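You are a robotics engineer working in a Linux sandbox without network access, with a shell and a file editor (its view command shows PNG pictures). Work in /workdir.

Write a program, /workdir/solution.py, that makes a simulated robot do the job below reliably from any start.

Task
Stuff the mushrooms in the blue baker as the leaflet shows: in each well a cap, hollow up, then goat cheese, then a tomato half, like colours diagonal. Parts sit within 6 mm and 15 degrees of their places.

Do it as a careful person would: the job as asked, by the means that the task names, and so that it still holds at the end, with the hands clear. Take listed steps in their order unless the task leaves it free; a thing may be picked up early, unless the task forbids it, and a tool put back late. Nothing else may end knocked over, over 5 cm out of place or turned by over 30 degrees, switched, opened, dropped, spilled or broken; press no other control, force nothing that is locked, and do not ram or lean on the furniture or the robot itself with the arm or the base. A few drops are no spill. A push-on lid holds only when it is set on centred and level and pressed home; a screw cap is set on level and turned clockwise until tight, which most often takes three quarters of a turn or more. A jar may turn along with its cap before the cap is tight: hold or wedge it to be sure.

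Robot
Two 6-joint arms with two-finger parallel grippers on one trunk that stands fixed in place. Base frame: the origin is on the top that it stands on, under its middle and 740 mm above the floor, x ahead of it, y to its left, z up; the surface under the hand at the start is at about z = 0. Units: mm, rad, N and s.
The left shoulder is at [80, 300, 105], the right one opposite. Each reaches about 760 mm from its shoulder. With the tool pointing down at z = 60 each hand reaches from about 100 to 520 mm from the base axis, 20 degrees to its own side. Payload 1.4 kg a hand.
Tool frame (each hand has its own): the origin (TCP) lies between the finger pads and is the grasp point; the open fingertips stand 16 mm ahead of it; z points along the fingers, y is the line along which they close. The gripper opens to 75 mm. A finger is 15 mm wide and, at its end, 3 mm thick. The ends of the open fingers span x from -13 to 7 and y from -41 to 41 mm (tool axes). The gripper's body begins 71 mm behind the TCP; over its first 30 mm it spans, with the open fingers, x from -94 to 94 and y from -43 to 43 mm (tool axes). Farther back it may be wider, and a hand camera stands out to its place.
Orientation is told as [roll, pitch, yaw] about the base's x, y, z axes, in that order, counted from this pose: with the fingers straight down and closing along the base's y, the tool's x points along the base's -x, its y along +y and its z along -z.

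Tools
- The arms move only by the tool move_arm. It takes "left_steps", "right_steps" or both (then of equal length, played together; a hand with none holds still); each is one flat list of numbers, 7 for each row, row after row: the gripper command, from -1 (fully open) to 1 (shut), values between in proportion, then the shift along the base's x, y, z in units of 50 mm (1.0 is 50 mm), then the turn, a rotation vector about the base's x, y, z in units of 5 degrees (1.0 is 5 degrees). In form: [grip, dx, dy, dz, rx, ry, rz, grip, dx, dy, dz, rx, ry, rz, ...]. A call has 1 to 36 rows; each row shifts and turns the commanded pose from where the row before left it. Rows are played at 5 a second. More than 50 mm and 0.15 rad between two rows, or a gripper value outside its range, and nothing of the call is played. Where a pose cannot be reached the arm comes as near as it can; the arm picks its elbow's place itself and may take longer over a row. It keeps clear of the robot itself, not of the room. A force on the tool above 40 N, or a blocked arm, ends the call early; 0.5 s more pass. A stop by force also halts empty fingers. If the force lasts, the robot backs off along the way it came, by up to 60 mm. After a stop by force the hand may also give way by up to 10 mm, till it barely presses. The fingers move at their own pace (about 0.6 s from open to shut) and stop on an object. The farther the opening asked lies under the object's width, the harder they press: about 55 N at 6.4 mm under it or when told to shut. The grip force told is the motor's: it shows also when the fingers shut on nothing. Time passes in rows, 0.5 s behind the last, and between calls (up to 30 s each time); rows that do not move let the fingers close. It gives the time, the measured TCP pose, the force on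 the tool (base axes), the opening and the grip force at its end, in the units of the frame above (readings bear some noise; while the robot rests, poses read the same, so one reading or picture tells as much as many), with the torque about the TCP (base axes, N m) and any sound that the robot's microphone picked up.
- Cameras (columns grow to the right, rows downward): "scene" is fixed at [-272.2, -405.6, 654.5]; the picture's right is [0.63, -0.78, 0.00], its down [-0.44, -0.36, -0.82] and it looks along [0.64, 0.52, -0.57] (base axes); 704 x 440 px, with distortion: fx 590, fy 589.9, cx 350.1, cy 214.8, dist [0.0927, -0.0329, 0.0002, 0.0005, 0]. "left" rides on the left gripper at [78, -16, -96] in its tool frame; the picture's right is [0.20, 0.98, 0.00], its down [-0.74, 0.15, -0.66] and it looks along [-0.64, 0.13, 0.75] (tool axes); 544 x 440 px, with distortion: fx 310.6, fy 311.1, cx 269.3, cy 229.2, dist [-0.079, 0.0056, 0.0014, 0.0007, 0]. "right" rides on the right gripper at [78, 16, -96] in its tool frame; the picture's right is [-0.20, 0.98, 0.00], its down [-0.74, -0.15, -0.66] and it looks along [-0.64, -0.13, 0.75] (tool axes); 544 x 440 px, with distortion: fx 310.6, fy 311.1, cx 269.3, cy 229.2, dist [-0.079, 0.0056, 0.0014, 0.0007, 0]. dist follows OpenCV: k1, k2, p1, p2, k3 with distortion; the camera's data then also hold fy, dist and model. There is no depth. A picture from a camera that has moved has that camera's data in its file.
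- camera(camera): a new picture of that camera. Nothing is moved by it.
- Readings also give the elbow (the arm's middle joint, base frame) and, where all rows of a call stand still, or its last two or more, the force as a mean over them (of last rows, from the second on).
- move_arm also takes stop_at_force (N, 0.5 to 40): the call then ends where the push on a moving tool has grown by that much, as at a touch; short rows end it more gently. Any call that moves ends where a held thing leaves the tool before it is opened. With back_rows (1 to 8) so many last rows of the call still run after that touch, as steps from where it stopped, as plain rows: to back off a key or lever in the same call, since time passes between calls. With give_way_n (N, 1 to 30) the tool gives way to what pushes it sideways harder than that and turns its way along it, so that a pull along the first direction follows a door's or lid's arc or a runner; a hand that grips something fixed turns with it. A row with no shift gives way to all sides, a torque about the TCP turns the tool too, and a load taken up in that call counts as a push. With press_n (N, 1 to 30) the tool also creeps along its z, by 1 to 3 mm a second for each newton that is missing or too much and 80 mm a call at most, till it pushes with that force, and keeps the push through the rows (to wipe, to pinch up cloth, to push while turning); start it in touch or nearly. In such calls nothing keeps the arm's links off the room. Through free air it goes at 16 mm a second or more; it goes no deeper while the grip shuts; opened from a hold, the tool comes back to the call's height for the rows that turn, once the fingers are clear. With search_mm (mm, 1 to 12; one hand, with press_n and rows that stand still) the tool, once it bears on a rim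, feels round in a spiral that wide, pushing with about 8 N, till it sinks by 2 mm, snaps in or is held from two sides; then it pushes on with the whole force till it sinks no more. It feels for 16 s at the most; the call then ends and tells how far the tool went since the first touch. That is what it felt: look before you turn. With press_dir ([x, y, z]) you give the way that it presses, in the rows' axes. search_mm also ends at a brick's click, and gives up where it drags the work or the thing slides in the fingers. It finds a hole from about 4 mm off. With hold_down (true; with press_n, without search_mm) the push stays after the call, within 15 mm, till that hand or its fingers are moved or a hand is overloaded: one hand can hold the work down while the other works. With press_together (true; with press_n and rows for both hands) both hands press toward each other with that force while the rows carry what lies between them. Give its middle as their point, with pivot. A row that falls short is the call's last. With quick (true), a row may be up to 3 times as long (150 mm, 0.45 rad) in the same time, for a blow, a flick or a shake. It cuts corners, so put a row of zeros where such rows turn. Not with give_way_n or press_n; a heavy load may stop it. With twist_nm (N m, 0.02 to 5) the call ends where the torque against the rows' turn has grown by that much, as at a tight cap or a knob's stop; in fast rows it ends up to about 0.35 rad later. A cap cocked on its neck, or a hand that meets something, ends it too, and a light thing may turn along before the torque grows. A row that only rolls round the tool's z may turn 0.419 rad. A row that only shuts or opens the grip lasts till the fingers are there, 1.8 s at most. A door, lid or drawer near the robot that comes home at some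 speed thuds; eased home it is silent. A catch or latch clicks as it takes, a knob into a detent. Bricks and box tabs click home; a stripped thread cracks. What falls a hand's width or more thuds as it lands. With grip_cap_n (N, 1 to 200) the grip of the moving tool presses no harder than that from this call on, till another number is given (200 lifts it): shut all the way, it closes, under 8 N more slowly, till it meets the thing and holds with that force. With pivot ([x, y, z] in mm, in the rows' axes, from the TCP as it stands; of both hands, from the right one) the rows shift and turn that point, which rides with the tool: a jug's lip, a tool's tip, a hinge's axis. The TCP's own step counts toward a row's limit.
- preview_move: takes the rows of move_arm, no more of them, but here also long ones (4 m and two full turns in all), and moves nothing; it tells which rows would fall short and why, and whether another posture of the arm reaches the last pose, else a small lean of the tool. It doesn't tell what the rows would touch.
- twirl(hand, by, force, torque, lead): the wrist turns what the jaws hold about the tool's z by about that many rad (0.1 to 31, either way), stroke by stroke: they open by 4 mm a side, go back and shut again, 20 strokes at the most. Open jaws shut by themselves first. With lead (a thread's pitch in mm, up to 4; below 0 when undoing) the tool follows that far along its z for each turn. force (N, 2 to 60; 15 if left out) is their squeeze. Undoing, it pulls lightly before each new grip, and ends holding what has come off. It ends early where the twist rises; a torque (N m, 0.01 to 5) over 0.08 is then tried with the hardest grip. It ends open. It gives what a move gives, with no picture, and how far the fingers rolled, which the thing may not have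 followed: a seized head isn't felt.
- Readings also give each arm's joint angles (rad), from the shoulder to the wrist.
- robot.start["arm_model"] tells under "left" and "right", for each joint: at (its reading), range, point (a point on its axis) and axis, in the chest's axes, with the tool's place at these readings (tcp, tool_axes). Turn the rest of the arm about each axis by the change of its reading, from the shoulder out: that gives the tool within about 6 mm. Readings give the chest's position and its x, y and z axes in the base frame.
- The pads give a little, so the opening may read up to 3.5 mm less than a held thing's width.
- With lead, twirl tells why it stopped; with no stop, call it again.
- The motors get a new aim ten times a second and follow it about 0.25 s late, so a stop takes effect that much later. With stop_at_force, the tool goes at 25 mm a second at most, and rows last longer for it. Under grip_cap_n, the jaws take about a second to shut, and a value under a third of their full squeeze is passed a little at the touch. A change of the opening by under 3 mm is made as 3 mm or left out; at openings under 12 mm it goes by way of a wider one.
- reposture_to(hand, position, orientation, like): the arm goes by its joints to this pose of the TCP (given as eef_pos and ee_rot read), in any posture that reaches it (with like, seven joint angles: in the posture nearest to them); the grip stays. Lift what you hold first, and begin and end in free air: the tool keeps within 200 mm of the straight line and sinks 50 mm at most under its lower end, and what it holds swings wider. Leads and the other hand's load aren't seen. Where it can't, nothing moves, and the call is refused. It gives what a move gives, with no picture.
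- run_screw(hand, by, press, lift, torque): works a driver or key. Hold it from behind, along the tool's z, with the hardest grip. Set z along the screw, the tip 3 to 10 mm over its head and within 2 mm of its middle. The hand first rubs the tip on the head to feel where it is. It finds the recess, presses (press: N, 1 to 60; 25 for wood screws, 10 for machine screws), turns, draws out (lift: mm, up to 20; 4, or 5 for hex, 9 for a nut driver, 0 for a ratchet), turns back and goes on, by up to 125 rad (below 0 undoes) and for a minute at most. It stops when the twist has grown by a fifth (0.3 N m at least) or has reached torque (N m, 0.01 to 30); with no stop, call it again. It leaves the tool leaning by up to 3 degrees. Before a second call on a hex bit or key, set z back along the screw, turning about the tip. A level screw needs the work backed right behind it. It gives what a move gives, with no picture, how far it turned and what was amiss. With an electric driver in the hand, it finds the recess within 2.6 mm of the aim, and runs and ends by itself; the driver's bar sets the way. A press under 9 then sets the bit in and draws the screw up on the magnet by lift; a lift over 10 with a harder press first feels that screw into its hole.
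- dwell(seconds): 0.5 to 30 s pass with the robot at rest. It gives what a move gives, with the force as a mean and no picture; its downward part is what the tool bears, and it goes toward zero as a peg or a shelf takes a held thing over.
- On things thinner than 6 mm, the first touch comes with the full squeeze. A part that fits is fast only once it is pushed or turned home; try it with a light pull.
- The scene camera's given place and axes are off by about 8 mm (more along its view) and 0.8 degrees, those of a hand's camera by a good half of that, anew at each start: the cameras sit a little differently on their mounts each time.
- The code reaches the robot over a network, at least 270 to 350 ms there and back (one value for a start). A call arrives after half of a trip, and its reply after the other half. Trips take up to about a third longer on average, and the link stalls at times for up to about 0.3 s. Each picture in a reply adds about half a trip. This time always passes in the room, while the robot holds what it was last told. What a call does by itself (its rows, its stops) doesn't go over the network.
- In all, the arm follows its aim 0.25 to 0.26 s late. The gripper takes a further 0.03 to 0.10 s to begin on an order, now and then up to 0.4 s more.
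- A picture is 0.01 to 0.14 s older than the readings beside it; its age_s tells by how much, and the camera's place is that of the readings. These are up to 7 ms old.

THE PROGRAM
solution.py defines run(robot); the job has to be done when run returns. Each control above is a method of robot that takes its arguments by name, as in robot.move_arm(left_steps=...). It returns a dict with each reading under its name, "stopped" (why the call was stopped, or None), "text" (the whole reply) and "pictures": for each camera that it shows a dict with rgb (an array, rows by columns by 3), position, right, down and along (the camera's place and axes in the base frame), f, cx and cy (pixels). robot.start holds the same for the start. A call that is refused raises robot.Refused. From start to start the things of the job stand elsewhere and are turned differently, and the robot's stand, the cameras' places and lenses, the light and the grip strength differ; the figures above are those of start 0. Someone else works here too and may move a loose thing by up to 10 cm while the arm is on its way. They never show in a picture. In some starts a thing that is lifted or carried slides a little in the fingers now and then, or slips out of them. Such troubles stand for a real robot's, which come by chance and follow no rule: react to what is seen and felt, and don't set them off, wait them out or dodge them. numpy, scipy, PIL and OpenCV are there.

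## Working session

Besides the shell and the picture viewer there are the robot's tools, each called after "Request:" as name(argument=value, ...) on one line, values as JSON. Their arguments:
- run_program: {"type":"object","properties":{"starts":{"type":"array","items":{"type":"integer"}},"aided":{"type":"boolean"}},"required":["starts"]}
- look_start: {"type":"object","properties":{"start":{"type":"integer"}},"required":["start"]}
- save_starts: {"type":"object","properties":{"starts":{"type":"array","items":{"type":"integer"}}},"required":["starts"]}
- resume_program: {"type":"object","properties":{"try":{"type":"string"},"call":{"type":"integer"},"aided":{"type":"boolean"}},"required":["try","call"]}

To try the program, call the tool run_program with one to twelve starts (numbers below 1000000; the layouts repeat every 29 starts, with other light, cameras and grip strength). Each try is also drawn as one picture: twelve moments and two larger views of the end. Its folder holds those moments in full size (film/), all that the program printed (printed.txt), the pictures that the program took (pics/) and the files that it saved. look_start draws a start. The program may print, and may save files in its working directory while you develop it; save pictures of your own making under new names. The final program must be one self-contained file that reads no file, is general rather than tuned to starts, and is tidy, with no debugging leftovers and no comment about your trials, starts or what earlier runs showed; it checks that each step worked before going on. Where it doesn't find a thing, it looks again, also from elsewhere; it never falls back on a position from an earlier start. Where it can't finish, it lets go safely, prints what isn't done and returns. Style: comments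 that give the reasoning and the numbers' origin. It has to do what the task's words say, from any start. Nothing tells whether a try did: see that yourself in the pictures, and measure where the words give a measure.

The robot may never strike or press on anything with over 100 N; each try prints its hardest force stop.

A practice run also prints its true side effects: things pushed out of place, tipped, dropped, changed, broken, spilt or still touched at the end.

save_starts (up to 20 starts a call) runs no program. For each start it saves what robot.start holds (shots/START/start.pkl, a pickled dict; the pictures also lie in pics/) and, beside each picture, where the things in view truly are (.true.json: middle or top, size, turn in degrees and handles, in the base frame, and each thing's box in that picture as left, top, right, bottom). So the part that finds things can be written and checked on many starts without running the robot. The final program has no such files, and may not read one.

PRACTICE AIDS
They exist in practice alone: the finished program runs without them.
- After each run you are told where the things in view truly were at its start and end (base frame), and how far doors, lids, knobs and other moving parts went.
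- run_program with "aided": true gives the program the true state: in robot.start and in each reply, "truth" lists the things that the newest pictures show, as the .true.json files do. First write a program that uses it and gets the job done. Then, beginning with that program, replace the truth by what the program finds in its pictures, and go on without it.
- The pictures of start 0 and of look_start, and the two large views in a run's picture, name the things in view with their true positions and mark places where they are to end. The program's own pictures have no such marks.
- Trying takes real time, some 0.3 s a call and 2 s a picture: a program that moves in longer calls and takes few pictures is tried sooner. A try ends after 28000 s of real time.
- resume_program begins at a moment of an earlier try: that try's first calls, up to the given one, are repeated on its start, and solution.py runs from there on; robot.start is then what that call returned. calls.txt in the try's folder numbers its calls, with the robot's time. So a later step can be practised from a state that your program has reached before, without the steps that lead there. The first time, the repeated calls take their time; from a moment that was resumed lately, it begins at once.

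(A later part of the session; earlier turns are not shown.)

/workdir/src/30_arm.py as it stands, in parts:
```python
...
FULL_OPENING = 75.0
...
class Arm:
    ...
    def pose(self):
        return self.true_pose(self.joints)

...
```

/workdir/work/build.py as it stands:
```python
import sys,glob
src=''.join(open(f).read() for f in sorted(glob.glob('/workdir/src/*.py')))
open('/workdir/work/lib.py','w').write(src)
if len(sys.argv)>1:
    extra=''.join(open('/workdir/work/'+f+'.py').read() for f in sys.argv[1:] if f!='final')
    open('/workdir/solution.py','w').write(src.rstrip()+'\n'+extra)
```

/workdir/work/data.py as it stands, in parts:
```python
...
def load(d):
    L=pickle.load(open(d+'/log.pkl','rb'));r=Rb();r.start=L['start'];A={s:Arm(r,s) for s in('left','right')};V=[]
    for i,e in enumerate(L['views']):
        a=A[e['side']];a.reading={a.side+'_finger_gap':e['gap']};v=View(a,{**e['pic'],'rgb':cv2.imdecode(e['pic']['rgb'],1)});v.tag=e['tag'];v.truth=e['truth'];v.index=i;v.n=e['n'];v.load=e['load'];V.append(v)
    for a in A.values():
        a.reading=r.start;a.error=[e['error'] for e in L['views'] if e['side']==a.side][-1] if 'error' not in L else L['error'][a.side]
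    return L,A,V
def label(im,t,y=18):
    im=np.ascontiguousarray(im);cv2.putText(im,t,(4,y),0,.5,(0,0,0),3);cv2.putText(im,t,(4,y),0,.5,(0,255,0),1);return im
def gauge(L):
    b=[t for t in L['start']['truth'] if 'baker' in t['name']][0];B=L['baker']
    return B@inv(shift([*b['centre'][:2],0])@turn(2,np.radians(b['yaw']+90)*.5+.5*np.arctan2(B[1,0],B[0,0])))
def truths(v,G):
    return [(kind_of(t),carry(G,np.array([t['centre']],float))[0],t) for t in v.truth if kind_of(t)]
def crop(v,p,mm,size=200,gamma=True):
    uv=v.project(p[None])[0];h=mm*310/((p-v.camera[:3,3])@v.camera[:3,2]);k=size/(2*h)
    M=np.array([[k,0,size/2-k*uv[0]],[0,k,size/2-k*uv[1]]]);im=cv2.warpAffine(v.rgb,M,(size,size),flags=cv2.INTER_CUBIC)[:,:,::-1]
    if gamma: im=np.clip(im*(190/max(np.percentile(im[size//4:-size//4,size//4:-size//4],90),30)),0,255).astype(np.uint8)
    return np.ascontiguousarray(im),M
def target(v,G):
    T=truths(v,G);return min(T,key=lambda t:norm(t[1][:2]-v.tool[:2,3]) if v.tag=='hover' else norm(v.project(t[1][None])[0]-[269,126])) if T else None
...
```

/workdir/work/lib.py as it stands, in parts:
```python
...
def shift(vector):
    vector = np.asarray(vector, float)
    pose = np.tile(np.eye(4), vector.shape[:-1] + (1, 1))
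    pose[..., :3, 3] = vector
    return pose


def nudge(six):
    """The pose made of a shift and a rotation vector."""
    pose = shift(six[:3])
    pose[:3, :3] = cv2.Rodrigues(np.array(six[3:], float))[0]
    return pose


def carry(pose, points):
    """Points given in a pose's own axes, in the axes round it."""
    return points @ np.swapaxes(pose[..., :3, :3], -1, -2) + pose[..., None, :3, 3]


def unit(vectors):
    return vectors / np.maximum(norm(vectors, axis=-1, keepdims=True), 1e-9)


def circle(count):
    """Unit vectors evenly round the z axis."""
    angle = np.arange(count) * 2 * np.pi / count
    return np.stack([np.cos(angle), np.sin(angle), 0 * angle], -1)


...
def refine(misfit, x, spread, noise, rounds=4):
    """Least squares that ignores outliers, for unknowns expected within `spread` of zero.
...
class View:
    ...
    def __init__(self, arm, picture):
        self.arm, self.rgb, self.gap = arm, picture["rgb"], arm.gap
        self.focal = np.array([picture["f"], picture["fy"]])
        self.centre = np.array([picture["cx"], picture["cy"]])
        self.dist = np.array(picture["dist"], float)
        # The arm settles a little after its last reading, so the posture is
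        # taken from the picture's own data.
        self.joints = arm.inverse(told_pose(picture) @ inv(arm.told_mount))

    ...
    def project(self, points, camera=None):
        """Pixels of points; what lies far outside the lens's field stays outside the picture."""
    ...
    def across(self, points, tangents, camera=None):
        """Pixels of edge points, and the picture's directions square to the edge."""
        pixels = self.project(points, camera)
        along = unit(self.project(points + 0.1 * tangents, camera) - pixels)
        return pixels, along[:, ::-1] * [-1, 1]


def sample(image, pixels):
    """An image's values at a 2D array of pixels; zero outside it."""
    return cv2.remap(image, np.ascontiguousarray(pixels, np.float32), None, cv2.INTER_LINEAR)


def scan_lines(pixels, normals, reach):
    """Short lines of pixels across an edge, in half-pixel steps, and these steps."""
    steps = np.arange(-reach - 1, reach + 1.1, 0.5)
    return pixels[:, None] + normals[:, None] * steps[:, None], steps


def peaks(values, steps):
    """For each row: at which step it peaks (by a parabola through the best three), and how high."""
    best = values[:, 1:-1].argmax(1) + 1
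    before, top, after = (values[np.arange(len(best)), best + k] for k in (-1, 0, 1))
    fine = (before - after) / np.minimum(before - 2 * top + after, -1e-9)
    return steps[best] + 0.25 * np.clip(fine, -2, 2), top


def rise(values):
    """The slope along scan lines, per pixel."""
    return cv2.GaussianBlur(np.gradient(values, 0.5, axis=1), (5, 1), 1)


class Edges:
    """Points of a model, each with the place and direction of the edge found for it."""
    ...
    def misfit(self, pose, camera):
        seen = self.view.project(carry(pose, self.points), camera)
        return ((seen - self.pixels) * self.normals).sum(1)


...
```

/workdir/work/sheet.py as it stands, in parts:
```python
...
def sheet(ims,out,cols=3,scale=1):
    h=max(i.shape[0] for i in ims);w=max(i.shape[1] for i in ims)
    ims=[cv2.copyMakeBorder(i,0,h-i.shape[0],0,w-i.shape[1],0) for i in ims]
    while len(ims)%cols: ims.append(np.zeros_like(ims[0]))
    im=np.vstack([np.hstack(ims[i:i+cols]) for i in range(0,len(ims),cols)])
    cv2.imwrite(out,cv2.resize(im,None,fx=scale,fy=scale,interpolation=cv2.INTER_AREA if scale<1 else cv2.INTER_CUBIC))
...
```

View /workdir/work/s.png

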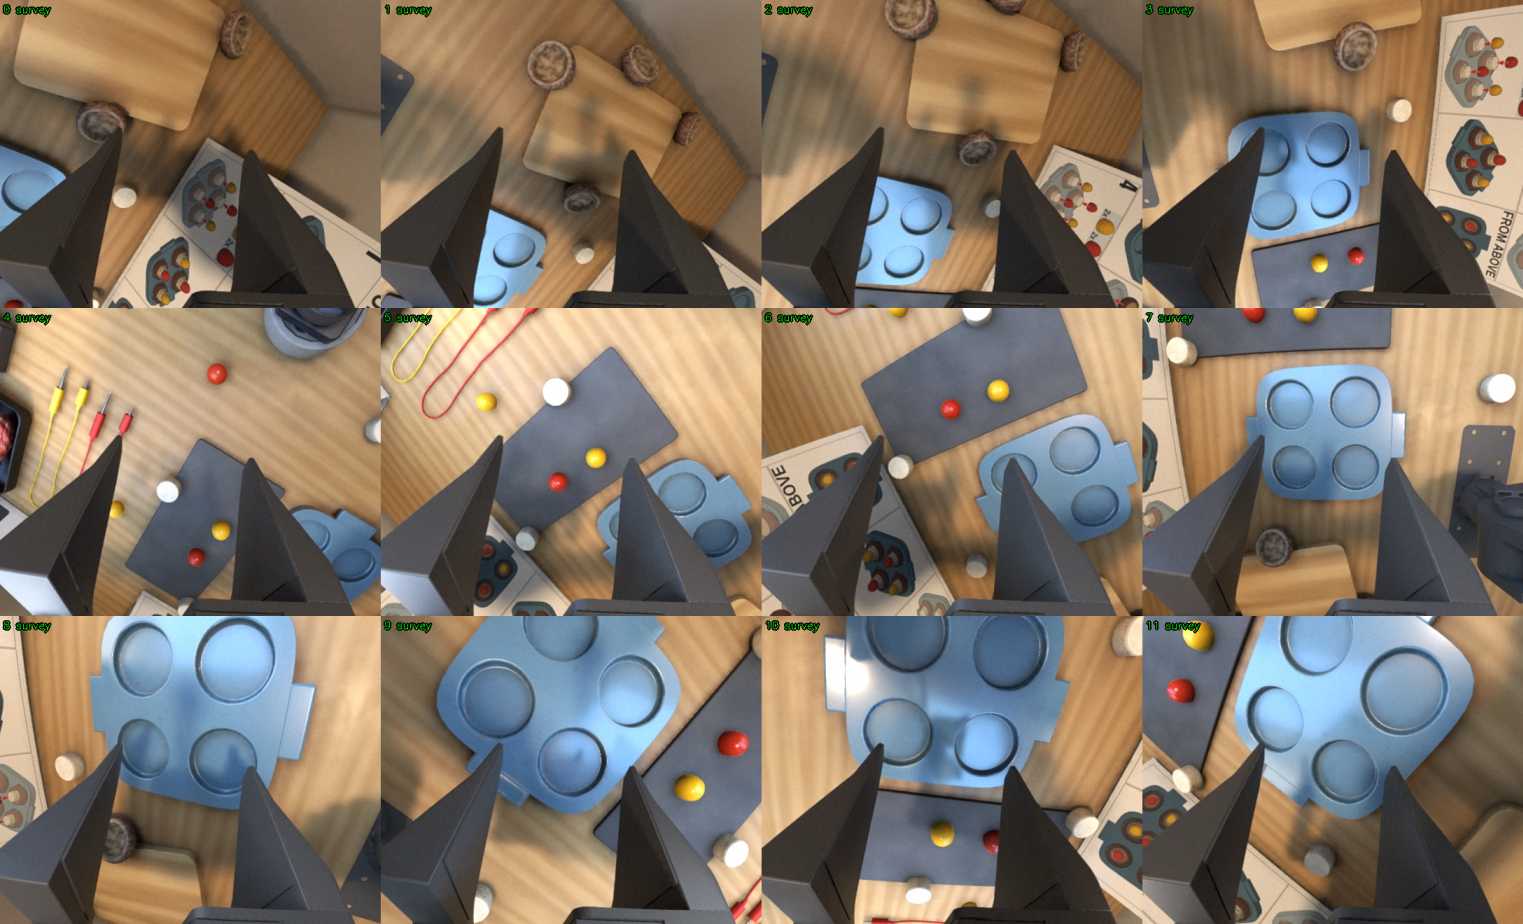

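View /workdir/work/leaf.png

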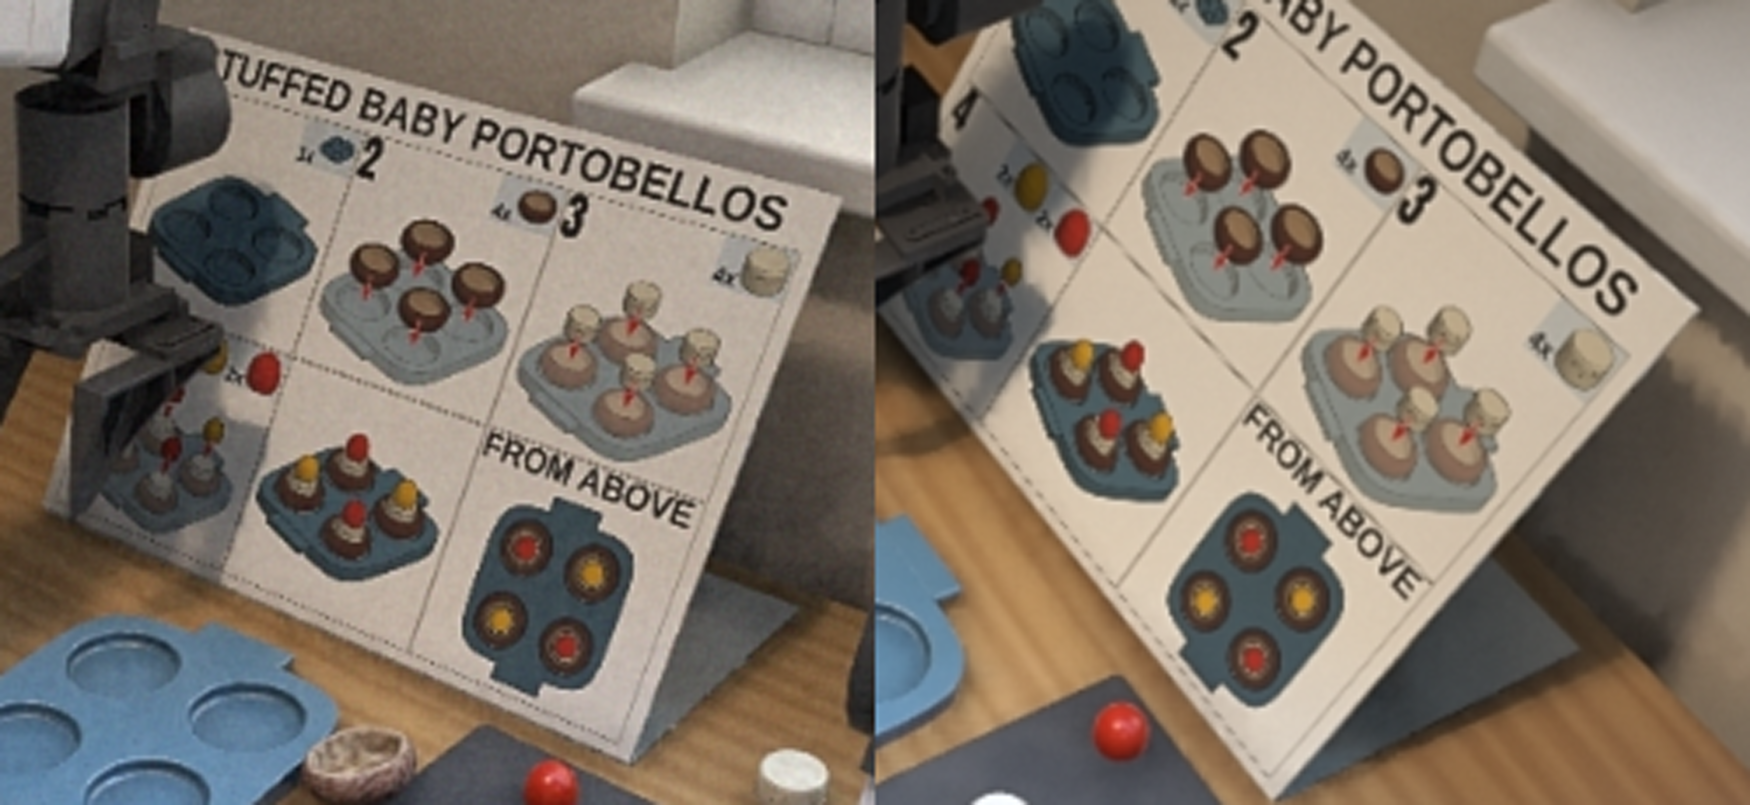

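```bash
cd /workdir && cat work/sheet.py && cat > work/c1.py <<'E'
from data import *
kinds=sys.argv[1].split(',');tags=sys.argv[2].split(',');mm=float(sys.argv[3]);out=[]
for d in sorted(glob.glob('/workdir/runs/010_*')):
    L,A,V=load(d);G=gauge(L)
    for v in V:
        if v.tag in tags:
            t=target(v,G)
            if t and t[0] in kinds: out.append(label(crop(v,t[1],mm,190)[0],f"{d[-2:]}/{v.index} t{t[2]['tilt']}"))
print(len(out));sheet(out[:int(sys.argv[4])],'/workdir/work/s.png',8,1)
E
cd work && python3 c1.py cap hover,far 42 48
```

```text
import pickle,sys,cv2,numpy as np
def sheet(ims,out,cols=3,scale=1):
    h=max(i.shape[0] for i in ims);w=max(i.shape[1] for i in ims)
    ims=[cv2.copyMakeBorder(i,0,h-i.shape[0],0,w-i.shape[1],0) for i in ims]
    while len(ims)%cols: ims.append(np.zeros_like(ims[0]))
    im=np.vstack([np.hstack(ims[i:i+cols]) for i in range(0,len(ims),cols)])
    cv2.imwrite(out,cv2.resize(im,None,fx=scale,fy=scale,interpolation=cv2.INTER_AREA if scale<1 else cv2.INTER_CUBIC))
if __name__=='__main__':
    log=pickle.load(open(sys.argv[1]+'/log.pkl','rb'))
    idx=eval(sys.argv[2]);ims=[]
    for i in idx:
        im=log[i]['pic']['rgb'][:,:,::-1].copy();cv2.putText(im,f"{i} {log[i]['tag']}",(5,20),0,0.6,(0,255,0),2);ims.append(im)
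    sheet(ims,'/workdir/work/s.png',int(sys.argv[3]) if len(sys.argv)>3 else 3,float(sys.argv[4]) if len(sys.argv)>4 else 1)
52
```

View /workdir/work/s.png

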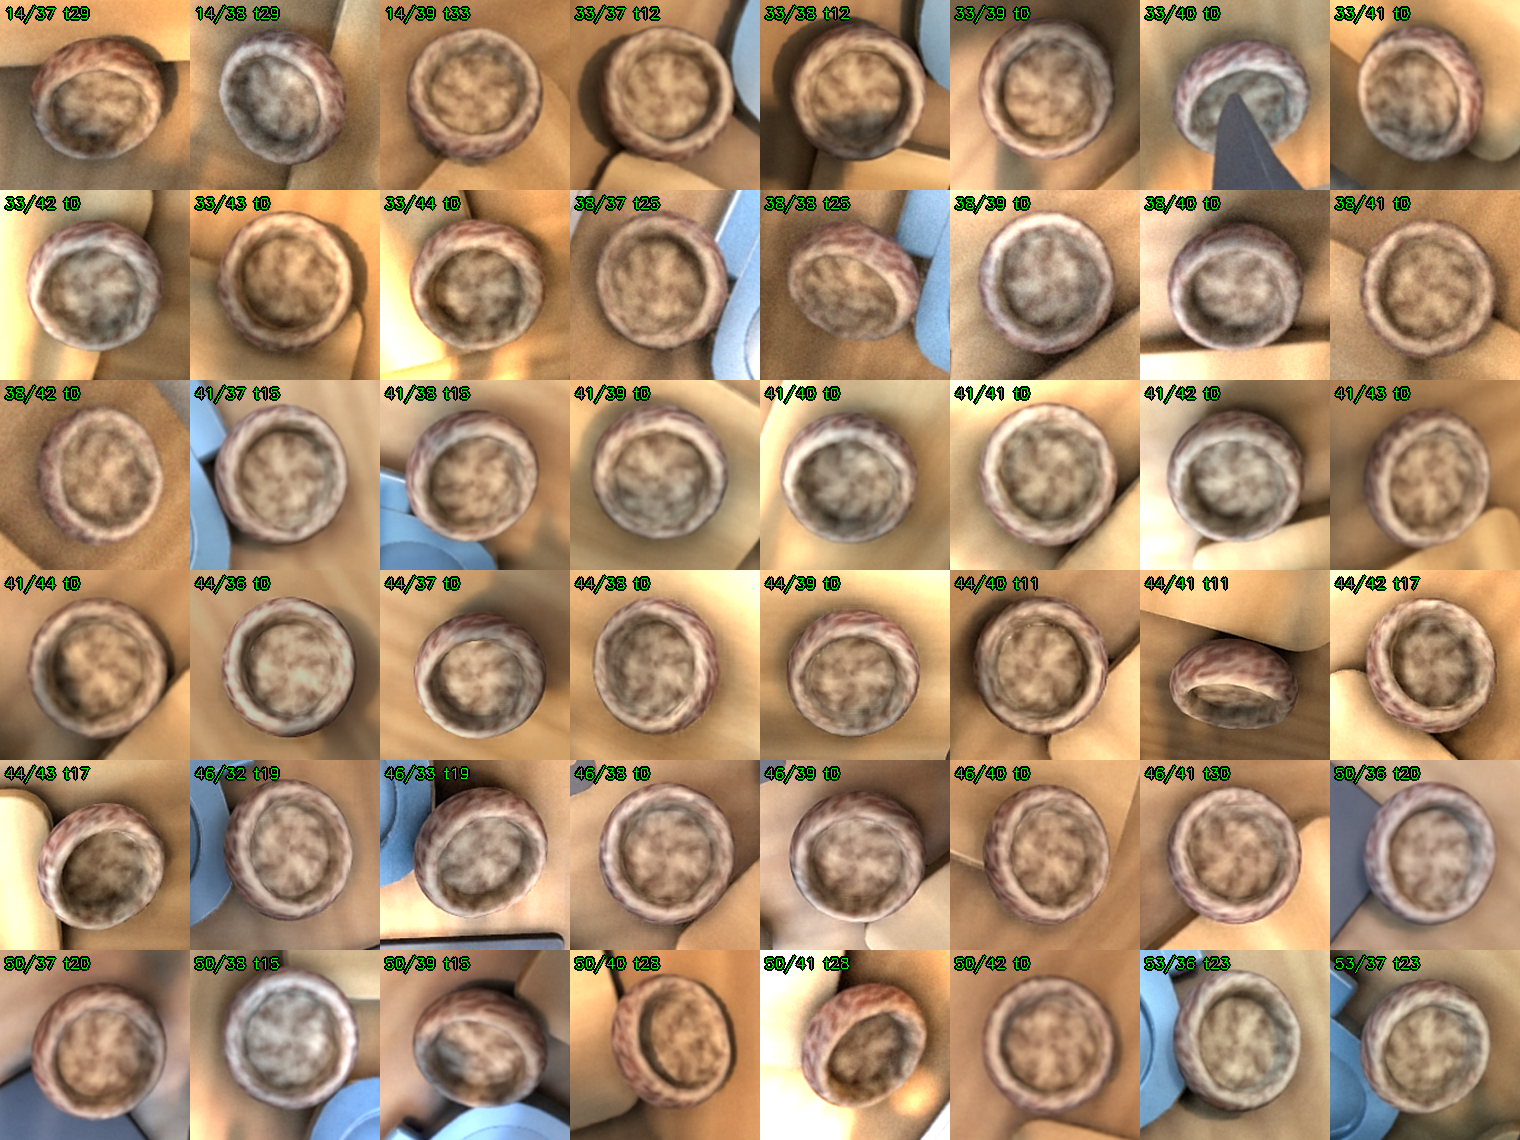

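```bash
cd /workdir/work && python3 c1.py cheese hover 28 24 && cp s.png s1.png && python3 c1.py red,yellow hover 24 24 && python3 -c "
import cv2,numpy as np
cv2.imwrite('s.png',np.vstack([cv2.imread('s1.png'),cv2.imread('s.png')]))"
```

```text
28
32
```

View /workdir/work/s.png

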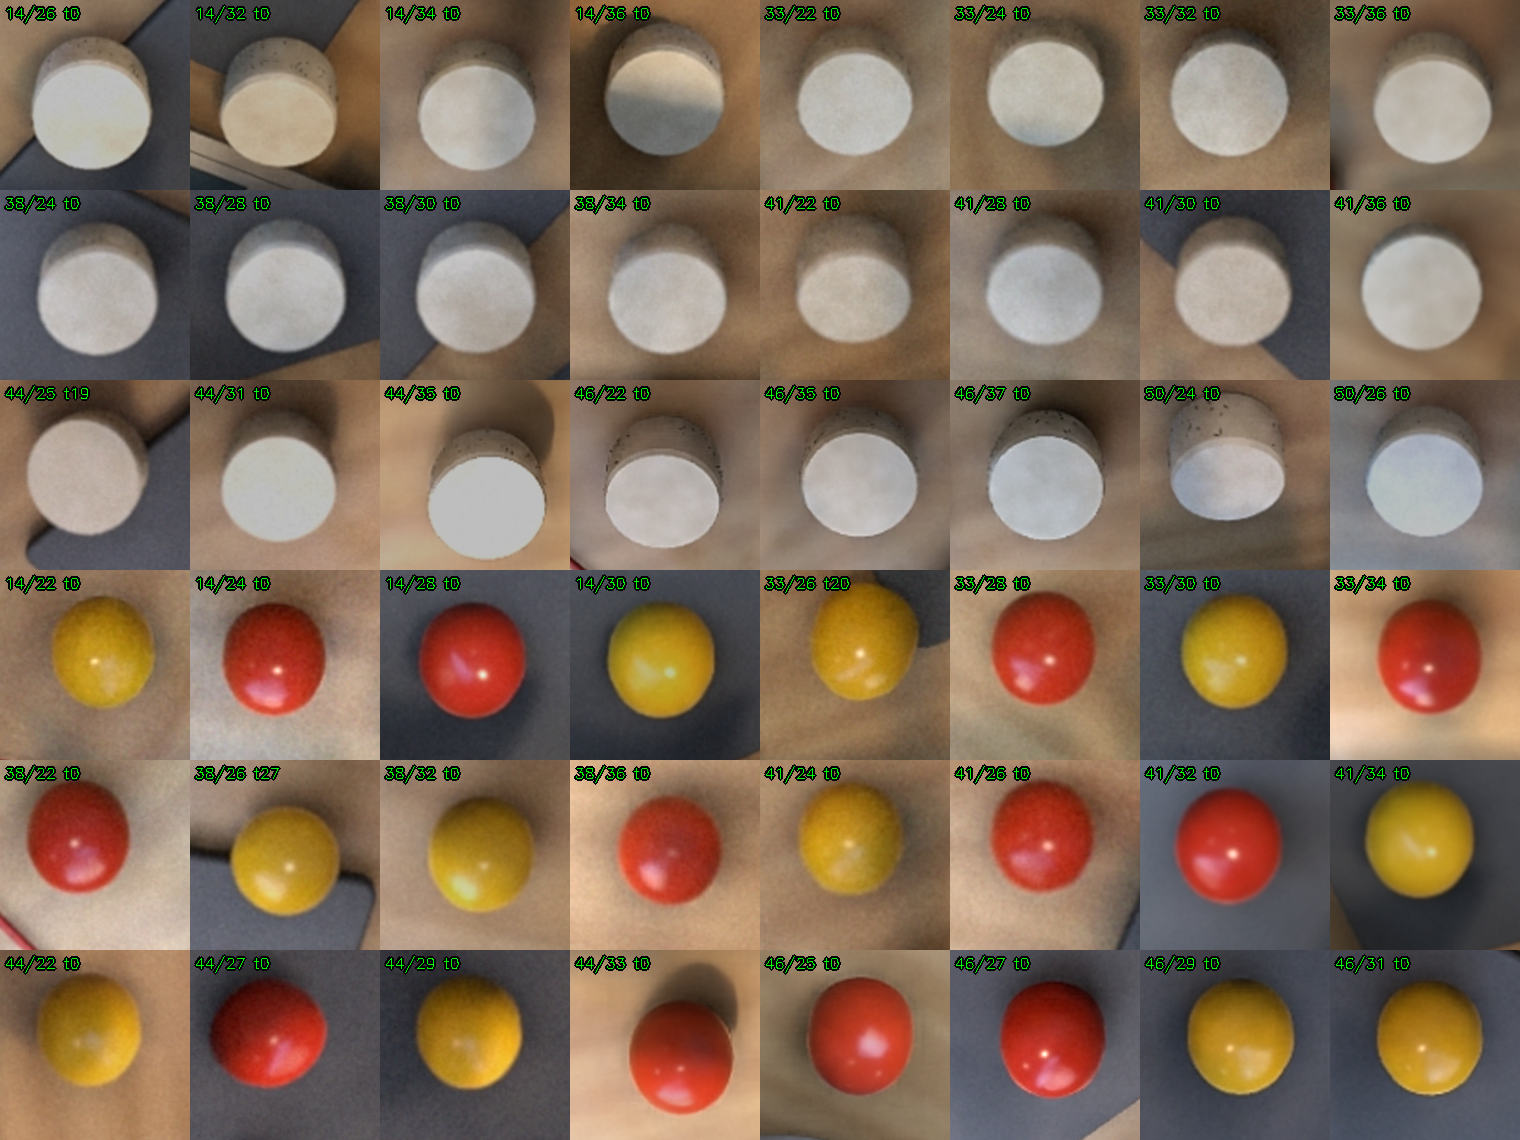

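```bash
cd /workdir && cat > src/50_parts.py <<'E'
# ---------------------------------------------------------------- the parts

class Shape:
    """A round part. Heights count from the middle of its underside."""

    def __init__(self, profile, ring, grip, pad, seat):
        self.profile = np.array(profile, float)     # radius and height, from the bottom up
        self.radius, self.height = self.profile.max(0)
        self.ring = ring        # radius and height of a sharp edge on its top, if it has one
        self.grip = grip        # the height at which the pads take it
        self.pad = pad          # the tool's z of the pad point that is put there
        self.seat = seat        # the height at which the next layer rests on it
        self.opening = min(FULL_OPENING, 2 * self.radius + 18)
        self.hull, self.skin = (np.vstack([circle(count) * r + [0, 0, z] for r, z in self.profile])
                                for count in (12, 90))


CAP = Shape([(16, 0), (21, 2.2), (25, 5), (28, 9), (29.5, 14), (29.2, 17.5), (28, 21), (25, 24)], (21.5, 23), grip=16, pad=12, seat=13)
CHEESE = Shape([(17, 0), (17, 20)], (16.5, 20), grip=16, pad=12, seat=20)
TOMATO = Shape([(13.3 * np.cos(a), 21 * np.sin(a)) for a in np.linspace(0, 1.5, 11)], None, grip=8, pad=13, seat=21)
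SHAPES = {"cap": CAP, "cheese": CHEESE, "red": TOMATO, "yellow": TOMATO}


class Part:
    def __init__(self, kind, pose):
        self.kind, self.shape, self.pose = kind, SHAPES[kind], pose

    @property
    def hull(self):
        return carry(self.pose, self.shape.hull)

    @property
    def middle(self):
        return carry(self.pose, np.array([[0, 0, self.shape.height / 2]]))[0]

    def moved(self, x):
        """Shifted, and tilted about its middle; x is along the table's axes."""
        tilt = nudge([*x[:3], *x[3:], 0])
        return Part(self.kind, shift(self.middle) @ tilt @ shift(-self.middle) @ self.pose)
E
cat > work/p1.py <<'E'
from data import *
DIRS=circle(48)
def outline(view,part,camera):
    pix=view.project(carry(part.pose,part.shape.skin),camera)
    k=(pix@DIRS[:,:2].T).argmax(0)
    return part.shape.skin[k],pix[k],DIRS[:,:2]
def ring(view,part,camera):
    r,z=part.shape.ring;pts=DIRS*r+[0,0,z]
    pix,n=view.across(carry(part.pose,pts),np.cross([0,0,1],DIRS)@part.pose[:3,:3].T,camera)
    return pts,pix,n
if __name__=='__main__':
    out=[]
    for d,i in eval(sys.argv[1]):
        L,A,V=load(f'/workdir/runs/010_start{d}');G=gauge(L);v=V[i];t=target(v,G)
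        im,M=crop(v,t[1],40 if t[0]=='cap' else 24,500);out.append(im)
    sheet(out,'/workdir/work/s.png',3,1)
E
python3 work/build.py && cd work && python3 p1.py "[(44,41),(44,37),(44,36),(50,24),(46,37),(44,27)]"
```

```text
(no output)
```

View /workdir/work/s.png

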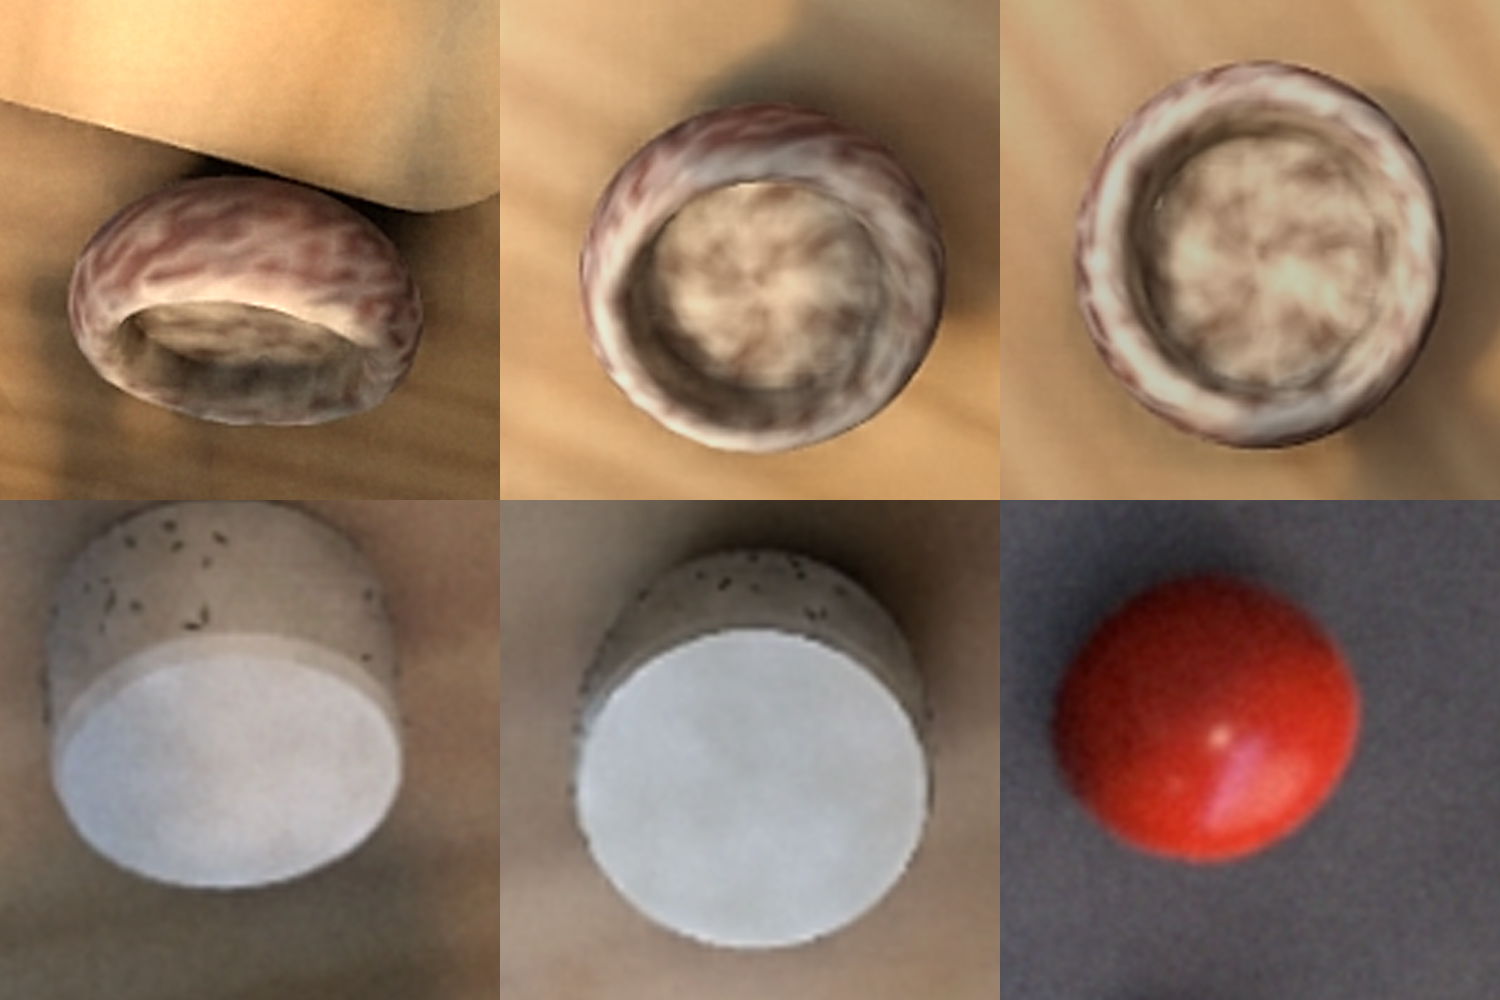

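```bash
cd /workdir && cat > src/55_find.py <<'E'
# ---------------------------------------------------------------- finding the parts

ROUND = circle(48)


def outline_signal(colours, own):
    """How much of a part's own colour lies along scan lines, beyond the background's hue.

    The background's brightness drops out, so that a shadow beside the part is no edge.
    """
    outside = unit(colours[:, -4:].mean(1))
    contrast = own - outside * (outside @ own)[:, None]
    return np.einsum("lsc,lc->ls", colours, unit(contrast)) / norm(own)


def part_edges(view, part, reach, clear):
    """The edges found near where a part's outline and top edge should be, and how many were in sight."""
    shape, camera = part.shape, view.camera
    found, in_sight = [], 0

    def scan(points, pixels, normals, signal, least):
        nonlocal in_sight
        lines, steps = scan_lines(pixels, normals, reach)
        shown = sample(clear, lines).all(1)
        offset, strength = peaks(rise(signal(lines)), steps)
        good = shown & (strength > least)
        in_sight += shown.sum()
        found.append((points[good], (pixels + normals * offset[:, None])[good], normals[good]))

    if part.kind != "cheese":       # whose side hardly shows against the wood
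        # In each direction of the picture, the outline is the point that stands out farthest.
        pixels = view.project(carry(part.pose, shape.skin), camera)
        outmost = (pixels @ ROUND[:, :2].T).argmax(0)
        pixels = pixels[outmost]
        own = np.median(sample(view.soft, 0.87 * pixels[None] + 0.13 * pixels.mean(0))[0], 0)
        scan(shape.skin[outmost], pixels, ROUND[:, :2],
             lambda lines: -outline_signal(sample(view.soft, lines), own), 0.004 if part.kind == "cap" else 0.02)
    if shape.ring:
        points = ROUND * shape.ring[0] + [0, 0, shape.ring[1]]
        tangents = np.cross([0, 0, 1], ROUND) @ part.pose[:3, :3].T
        pixels, normals = view.across(carry(part.pose, points), tangents, camera)
        # Outward, a cap's dark hollow gives way to its light rim, and a cheese's white ends.

        def light(lines):
            colours = sample(view.soft, lines)
            values = colours.mean(2) if part.kind == "cap" else -(colours[..., 0] + 2 * colours[..., 2])
            return values / (abs(values).mean(1, keepdims=True) + 8)
        scan(points, pixels, normals, light, 0.025)
    return Edges(view, *map(np.concatenate, zip(*found))), in_sight
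E
python3 - <<'E'
import re
p='/workdir/src/20_view.py';s=open(p).read()
s=s.replace('''    @property
    def logs(self):
        """Log colours, in which a shadow is a mere offset; the 8 calms the grain in the dark."""
        return np.log(cv2.GaussianBlur(self.rgb.astype(np.float32), (0, 0), 0.8) + 8)
''','''    @property
    def logs(self):
        """Log colours, in which a shadow is a mere offset; the 8 calms the grain in the dark."""
        return np.log(self.soft + 8)
''')
s=s.replace('''        self.focal = np''','''        self.soft = cv2.GaussianBlur(self.rgb.astype(np.float32), (0, 0), 0.8)
        self.focal = np''')
open(p,'w').write(s)
E
cat > work/p2.py <<'E'
from data import *
import lib
def fit(view,part,spread,reaches):
    clear=view.clear();x=np.zeros(5);cam=view.camera
    for reach in reaches:
        e,n=part_edges(view,part.moved(x),reach,clear)
        if len(e.points)<15: return None
        x=refine(lambda x:e.misfit(part.moved(x).pose,cam),x,spread,max(.4,reach/5),3)
    return part.moved(x),e,n
def cases(kinds,flat=True,tags=('far','hover')):
    for d in sorted(glob.glob('/workdir/runs/010_*')):
        L,A,V=load(d);G=gauge(L)
        for v in V:
            if v.tag in tags:
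                for k,c,t in truths(v,G):
                    if k in kinds and (t['tilt']==0 or not flat):
                        p=Part(k,shift(c-[0,0,SHAPES[k].height/2]))
                        if t['tilt']==0: p.pose[2,3]=t['foot_top_z'][0]
                        px=v.project(p.hull)
                        if sample(v.clear(),px[None]).all() and norm(c-v.camera[:3,3])<260: yield d[-2:],v,p,t
def draw(v,p,e,mm,size=190):
    im,M=crop(v,p.middle,mm,size)
    for q in e.pixels@M[:,:2].T+M[:,2]: cv2.circle(im,tuple(q.round().astype(int)),1,(0,255,0),-1)
    for q in v.project(carry(p.pose,e.points))@M[:,:2].T+M[:,2]: im[tuple(np.clip(q.round().astype(int)[::-1],0,size-1))]=(255,0,255)
    return im
if __name__=='__main__':
    kinds=sys.argv[1].split(',');C=list(cases(kinds));print(len(C));S=SHAPES[kinds[0]]
    base=S.profile.copy();ring0=S.ring
    for it in range(4):
        rows=[];out=[]
        for d,v,p,t in C:
            r=fit(v,p,[5,5,.01,1e-4,1e-4],(6,4,3,2))
            if r is None: continue
            q,e,n=r;cam=v.camera;m=e.misfit(q.pose,cam);out.append(label(draw(v,q,e,S.radius*1.4),f'{d}/{v.index} {(abs(m)<1).sum()}/{n}'))
            # sensitivities: radial, vertical, lateral
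            rad=unit(e.points*[1,1,0]);f=lambda dp:(Edges(v,e.points+.01*dp,e.pixels,e.normals).misfit(q.pose,cam)-m)/.01
            isring=(abs(norm(e.points[:,:2],axis=1)-S.ring[0])<1e-6)&(abs(e.points[:,2]-S.ring[1])<1e-6) if S.ring else np.zeros(len(m),bool)
            level=abs(e.points[:,2,None]-S.profile[:,1]).argmin(1);K=len(S.profile)
            tang=np.gradient(S.profile,axis=0);nrm=unit(np.c_[tang[:,1],-tang[:,0]])
            fr,fz=f(rad),f(np.array([0,0,1.]));J=np.zeros((len(m),K+2))
            J[np.arange(len(m)),level]=(fr*nrm[level,0]+fz*nrm[level,1])*~isring;J[:,K]=fr*isring;J[:,K+1]=fz*isring
            N=np.c_[f(np.array([1.,0,0])),f(np.array([0,1.,0]))];w=1/np.sqrt(.25+m**2)
            J,N,mw=J*w[:,None],N*w[:,None],m*w;P=np.eye(len(m))-N@np.linalg.pinv(N);rows.append((P@J,P@mw,m,isring))
        J=np.vstack([r[0] for r in rows]);m=np.concatenate([r[1] for r in rows]);raw=np.concatenate([r[2] for r in rows]);ir=np.concatenate([r[3] for r in rows])
        D=np.diff(np.eye(K+2)[:K],2,axis=0)*10 if K>2 else np.zeros((0,K+2))
        dx=-np.linalg.solve(J.T@J+D.T@D+np.eye(K+2)*20,J.T@m)
        prof=S.profile+nrm*dx[:K,None];S.profile=prof;S.skin=np.vstack([circle(90)*r+[0,0,z] for r,z in prof])
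        if S.ring: S.ring=(S.ring[0]+dx[K],S.ring[1]+dx[K+1])
        print('mad outline',np.median(abs(raw[~ir])).round(2) if (~ir).any() else 0,'ring',np.median(abs(raw[ir])).round(2) if ir.any() else 0,np.round(S.ring or 0,2),(abs(J)>0.2).sum(0))
    print(prof.round(1).tolist());sheet(out[::max(1,len(out)//40)][:40],'/workdir/work/s.png',8,1)
E
python3 work/build.py && cd work && python3 p2.py cheese && python3 p2.py red,yellow && python3 p2.py cap
```

```text
93
mad outline 0 ring 0.34 [16.4 20.1] [   0    0 4330 1887]
mad outline 0 ring 0.32 [16.4 20.1] [   0    0 4337 2070]
mad outline 0 ring 0.31 [16.3 20.1] [   0    0 4342 2140]
mad outline 0 ring 0.3 [16.3 20.1] [   0    0 4347 2131]
[[17.0, 0.0], [17.0, 20.0]]
114
mad outline 0.4 ring 0 0 [4874 1315 1657  964 1237 1364  810  436   32    0    0    0    0]
mad outline 0.3 ring 0 0 [4686 1733 1846 1537 2212 2209  714  364    0    0    0    0    0]
mad outline 0.27 ring 0 0 [4264 1658 1863 1988 2593 2477  626  370    0    0    0    0    0]
mad outline 0.26 ring 0 0 [4057 1689 1540 2036 2562 2641  607  362    0    0    0    0    0]
[[13.0, 0.0], [13.3, 3.2], [13.3, 6.3], [12.9, 9.4], [12.1, 12.3], [10.9, 15.0], [9.2, 17.2], [7.3, 19.0], [5.2, 20.2], [3.0, 20.8], [0.9, 20.9]]
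31
mad outline 1.15 ring 1.63 [21.6 22.8] [   0    0   23  351 1403  987 1047  106 2176 1096]
mad outline 1.11 ring 1.52 [21.8 22.6] [   0    0   18  422 1496  788 1370  135 2291 1118]
mad outline 1.09 ring 1.54 [21.9 22.6] [   0    0   28  437 1529  610 1481  143 2394 1116]
mad outline 1.1 ring 1.49 [22.1 22.6] [   0    0   28  496 1505  445 1560  171 2364 1147]
[[16.0, -0.0], [21.0, 2.2], [25.0, 5.0], [28.0, 9.0], [29.2, 14.0], [28.6, 17.4], [27.8, 20.9], [25.3, 24.3]]
```

View /workdir/work/s.png

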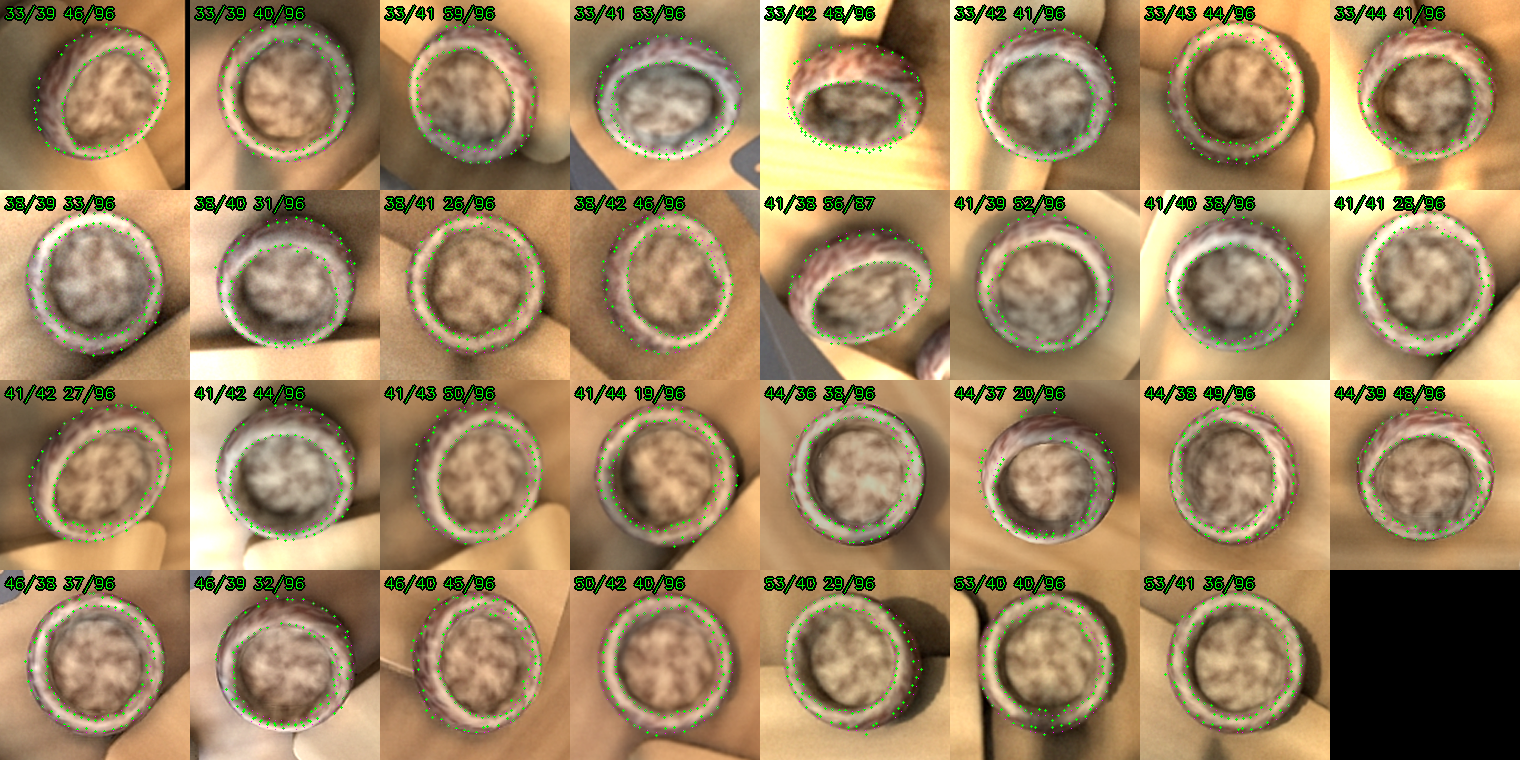

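```bash
cd /workdir/work && cat > p3.py <<'E'
from p2 import *
S=CAP;out=[]
for d,v,p,t in list(cases(['cap']))[::2]:
    q,e,n=fit(v,p,[5,5,.01,1e-4,1e-4],(6,4,3,2));cam=v.camera
    R=circle(180);pix=v.project(carry(q.pose,S.skin));k=(pix@R[:,:2].T).argmax(0);o=cv2.GaussianBlur(np.vstack([pix[k]]*3),(1,9),2)[180:360];sc=310/norm(q.middle-cam[:3,3])
    st=np.arange(-12,6,.25)*sc
    c=sample(v.rgb.astype(np.float32),o[None]+R[None,:,:2]*st[:,None,None])[::-1]
    im=np.clip(c*200/np.percentile(c,95),0,255).astype(np.uint8)[:,:,::-1];l=np.log(cv2.GaussianBlur(c,(0,0),1.5)+8)
    ch=l[...,0]-2*l[...,1]+l[...,2];ch2=l[...,2]-l[...,1]
    g=lambda a,k:np.repeat(np.clip(128+(a-np.median(a))*k,0,255).astype(np.uint8)[...,None],3,2)
    o=np.vstack([im,g(ch,700),g(ch2,500)]);o[[23,95,167],::8]=(0,255,0);out.append(cv2.resize(o,None,fx=2,fy=1))
sheet(out,'/workdir/work/s.png',4,1.05)
E
python3 p3.py
```

```text
(no output)
```

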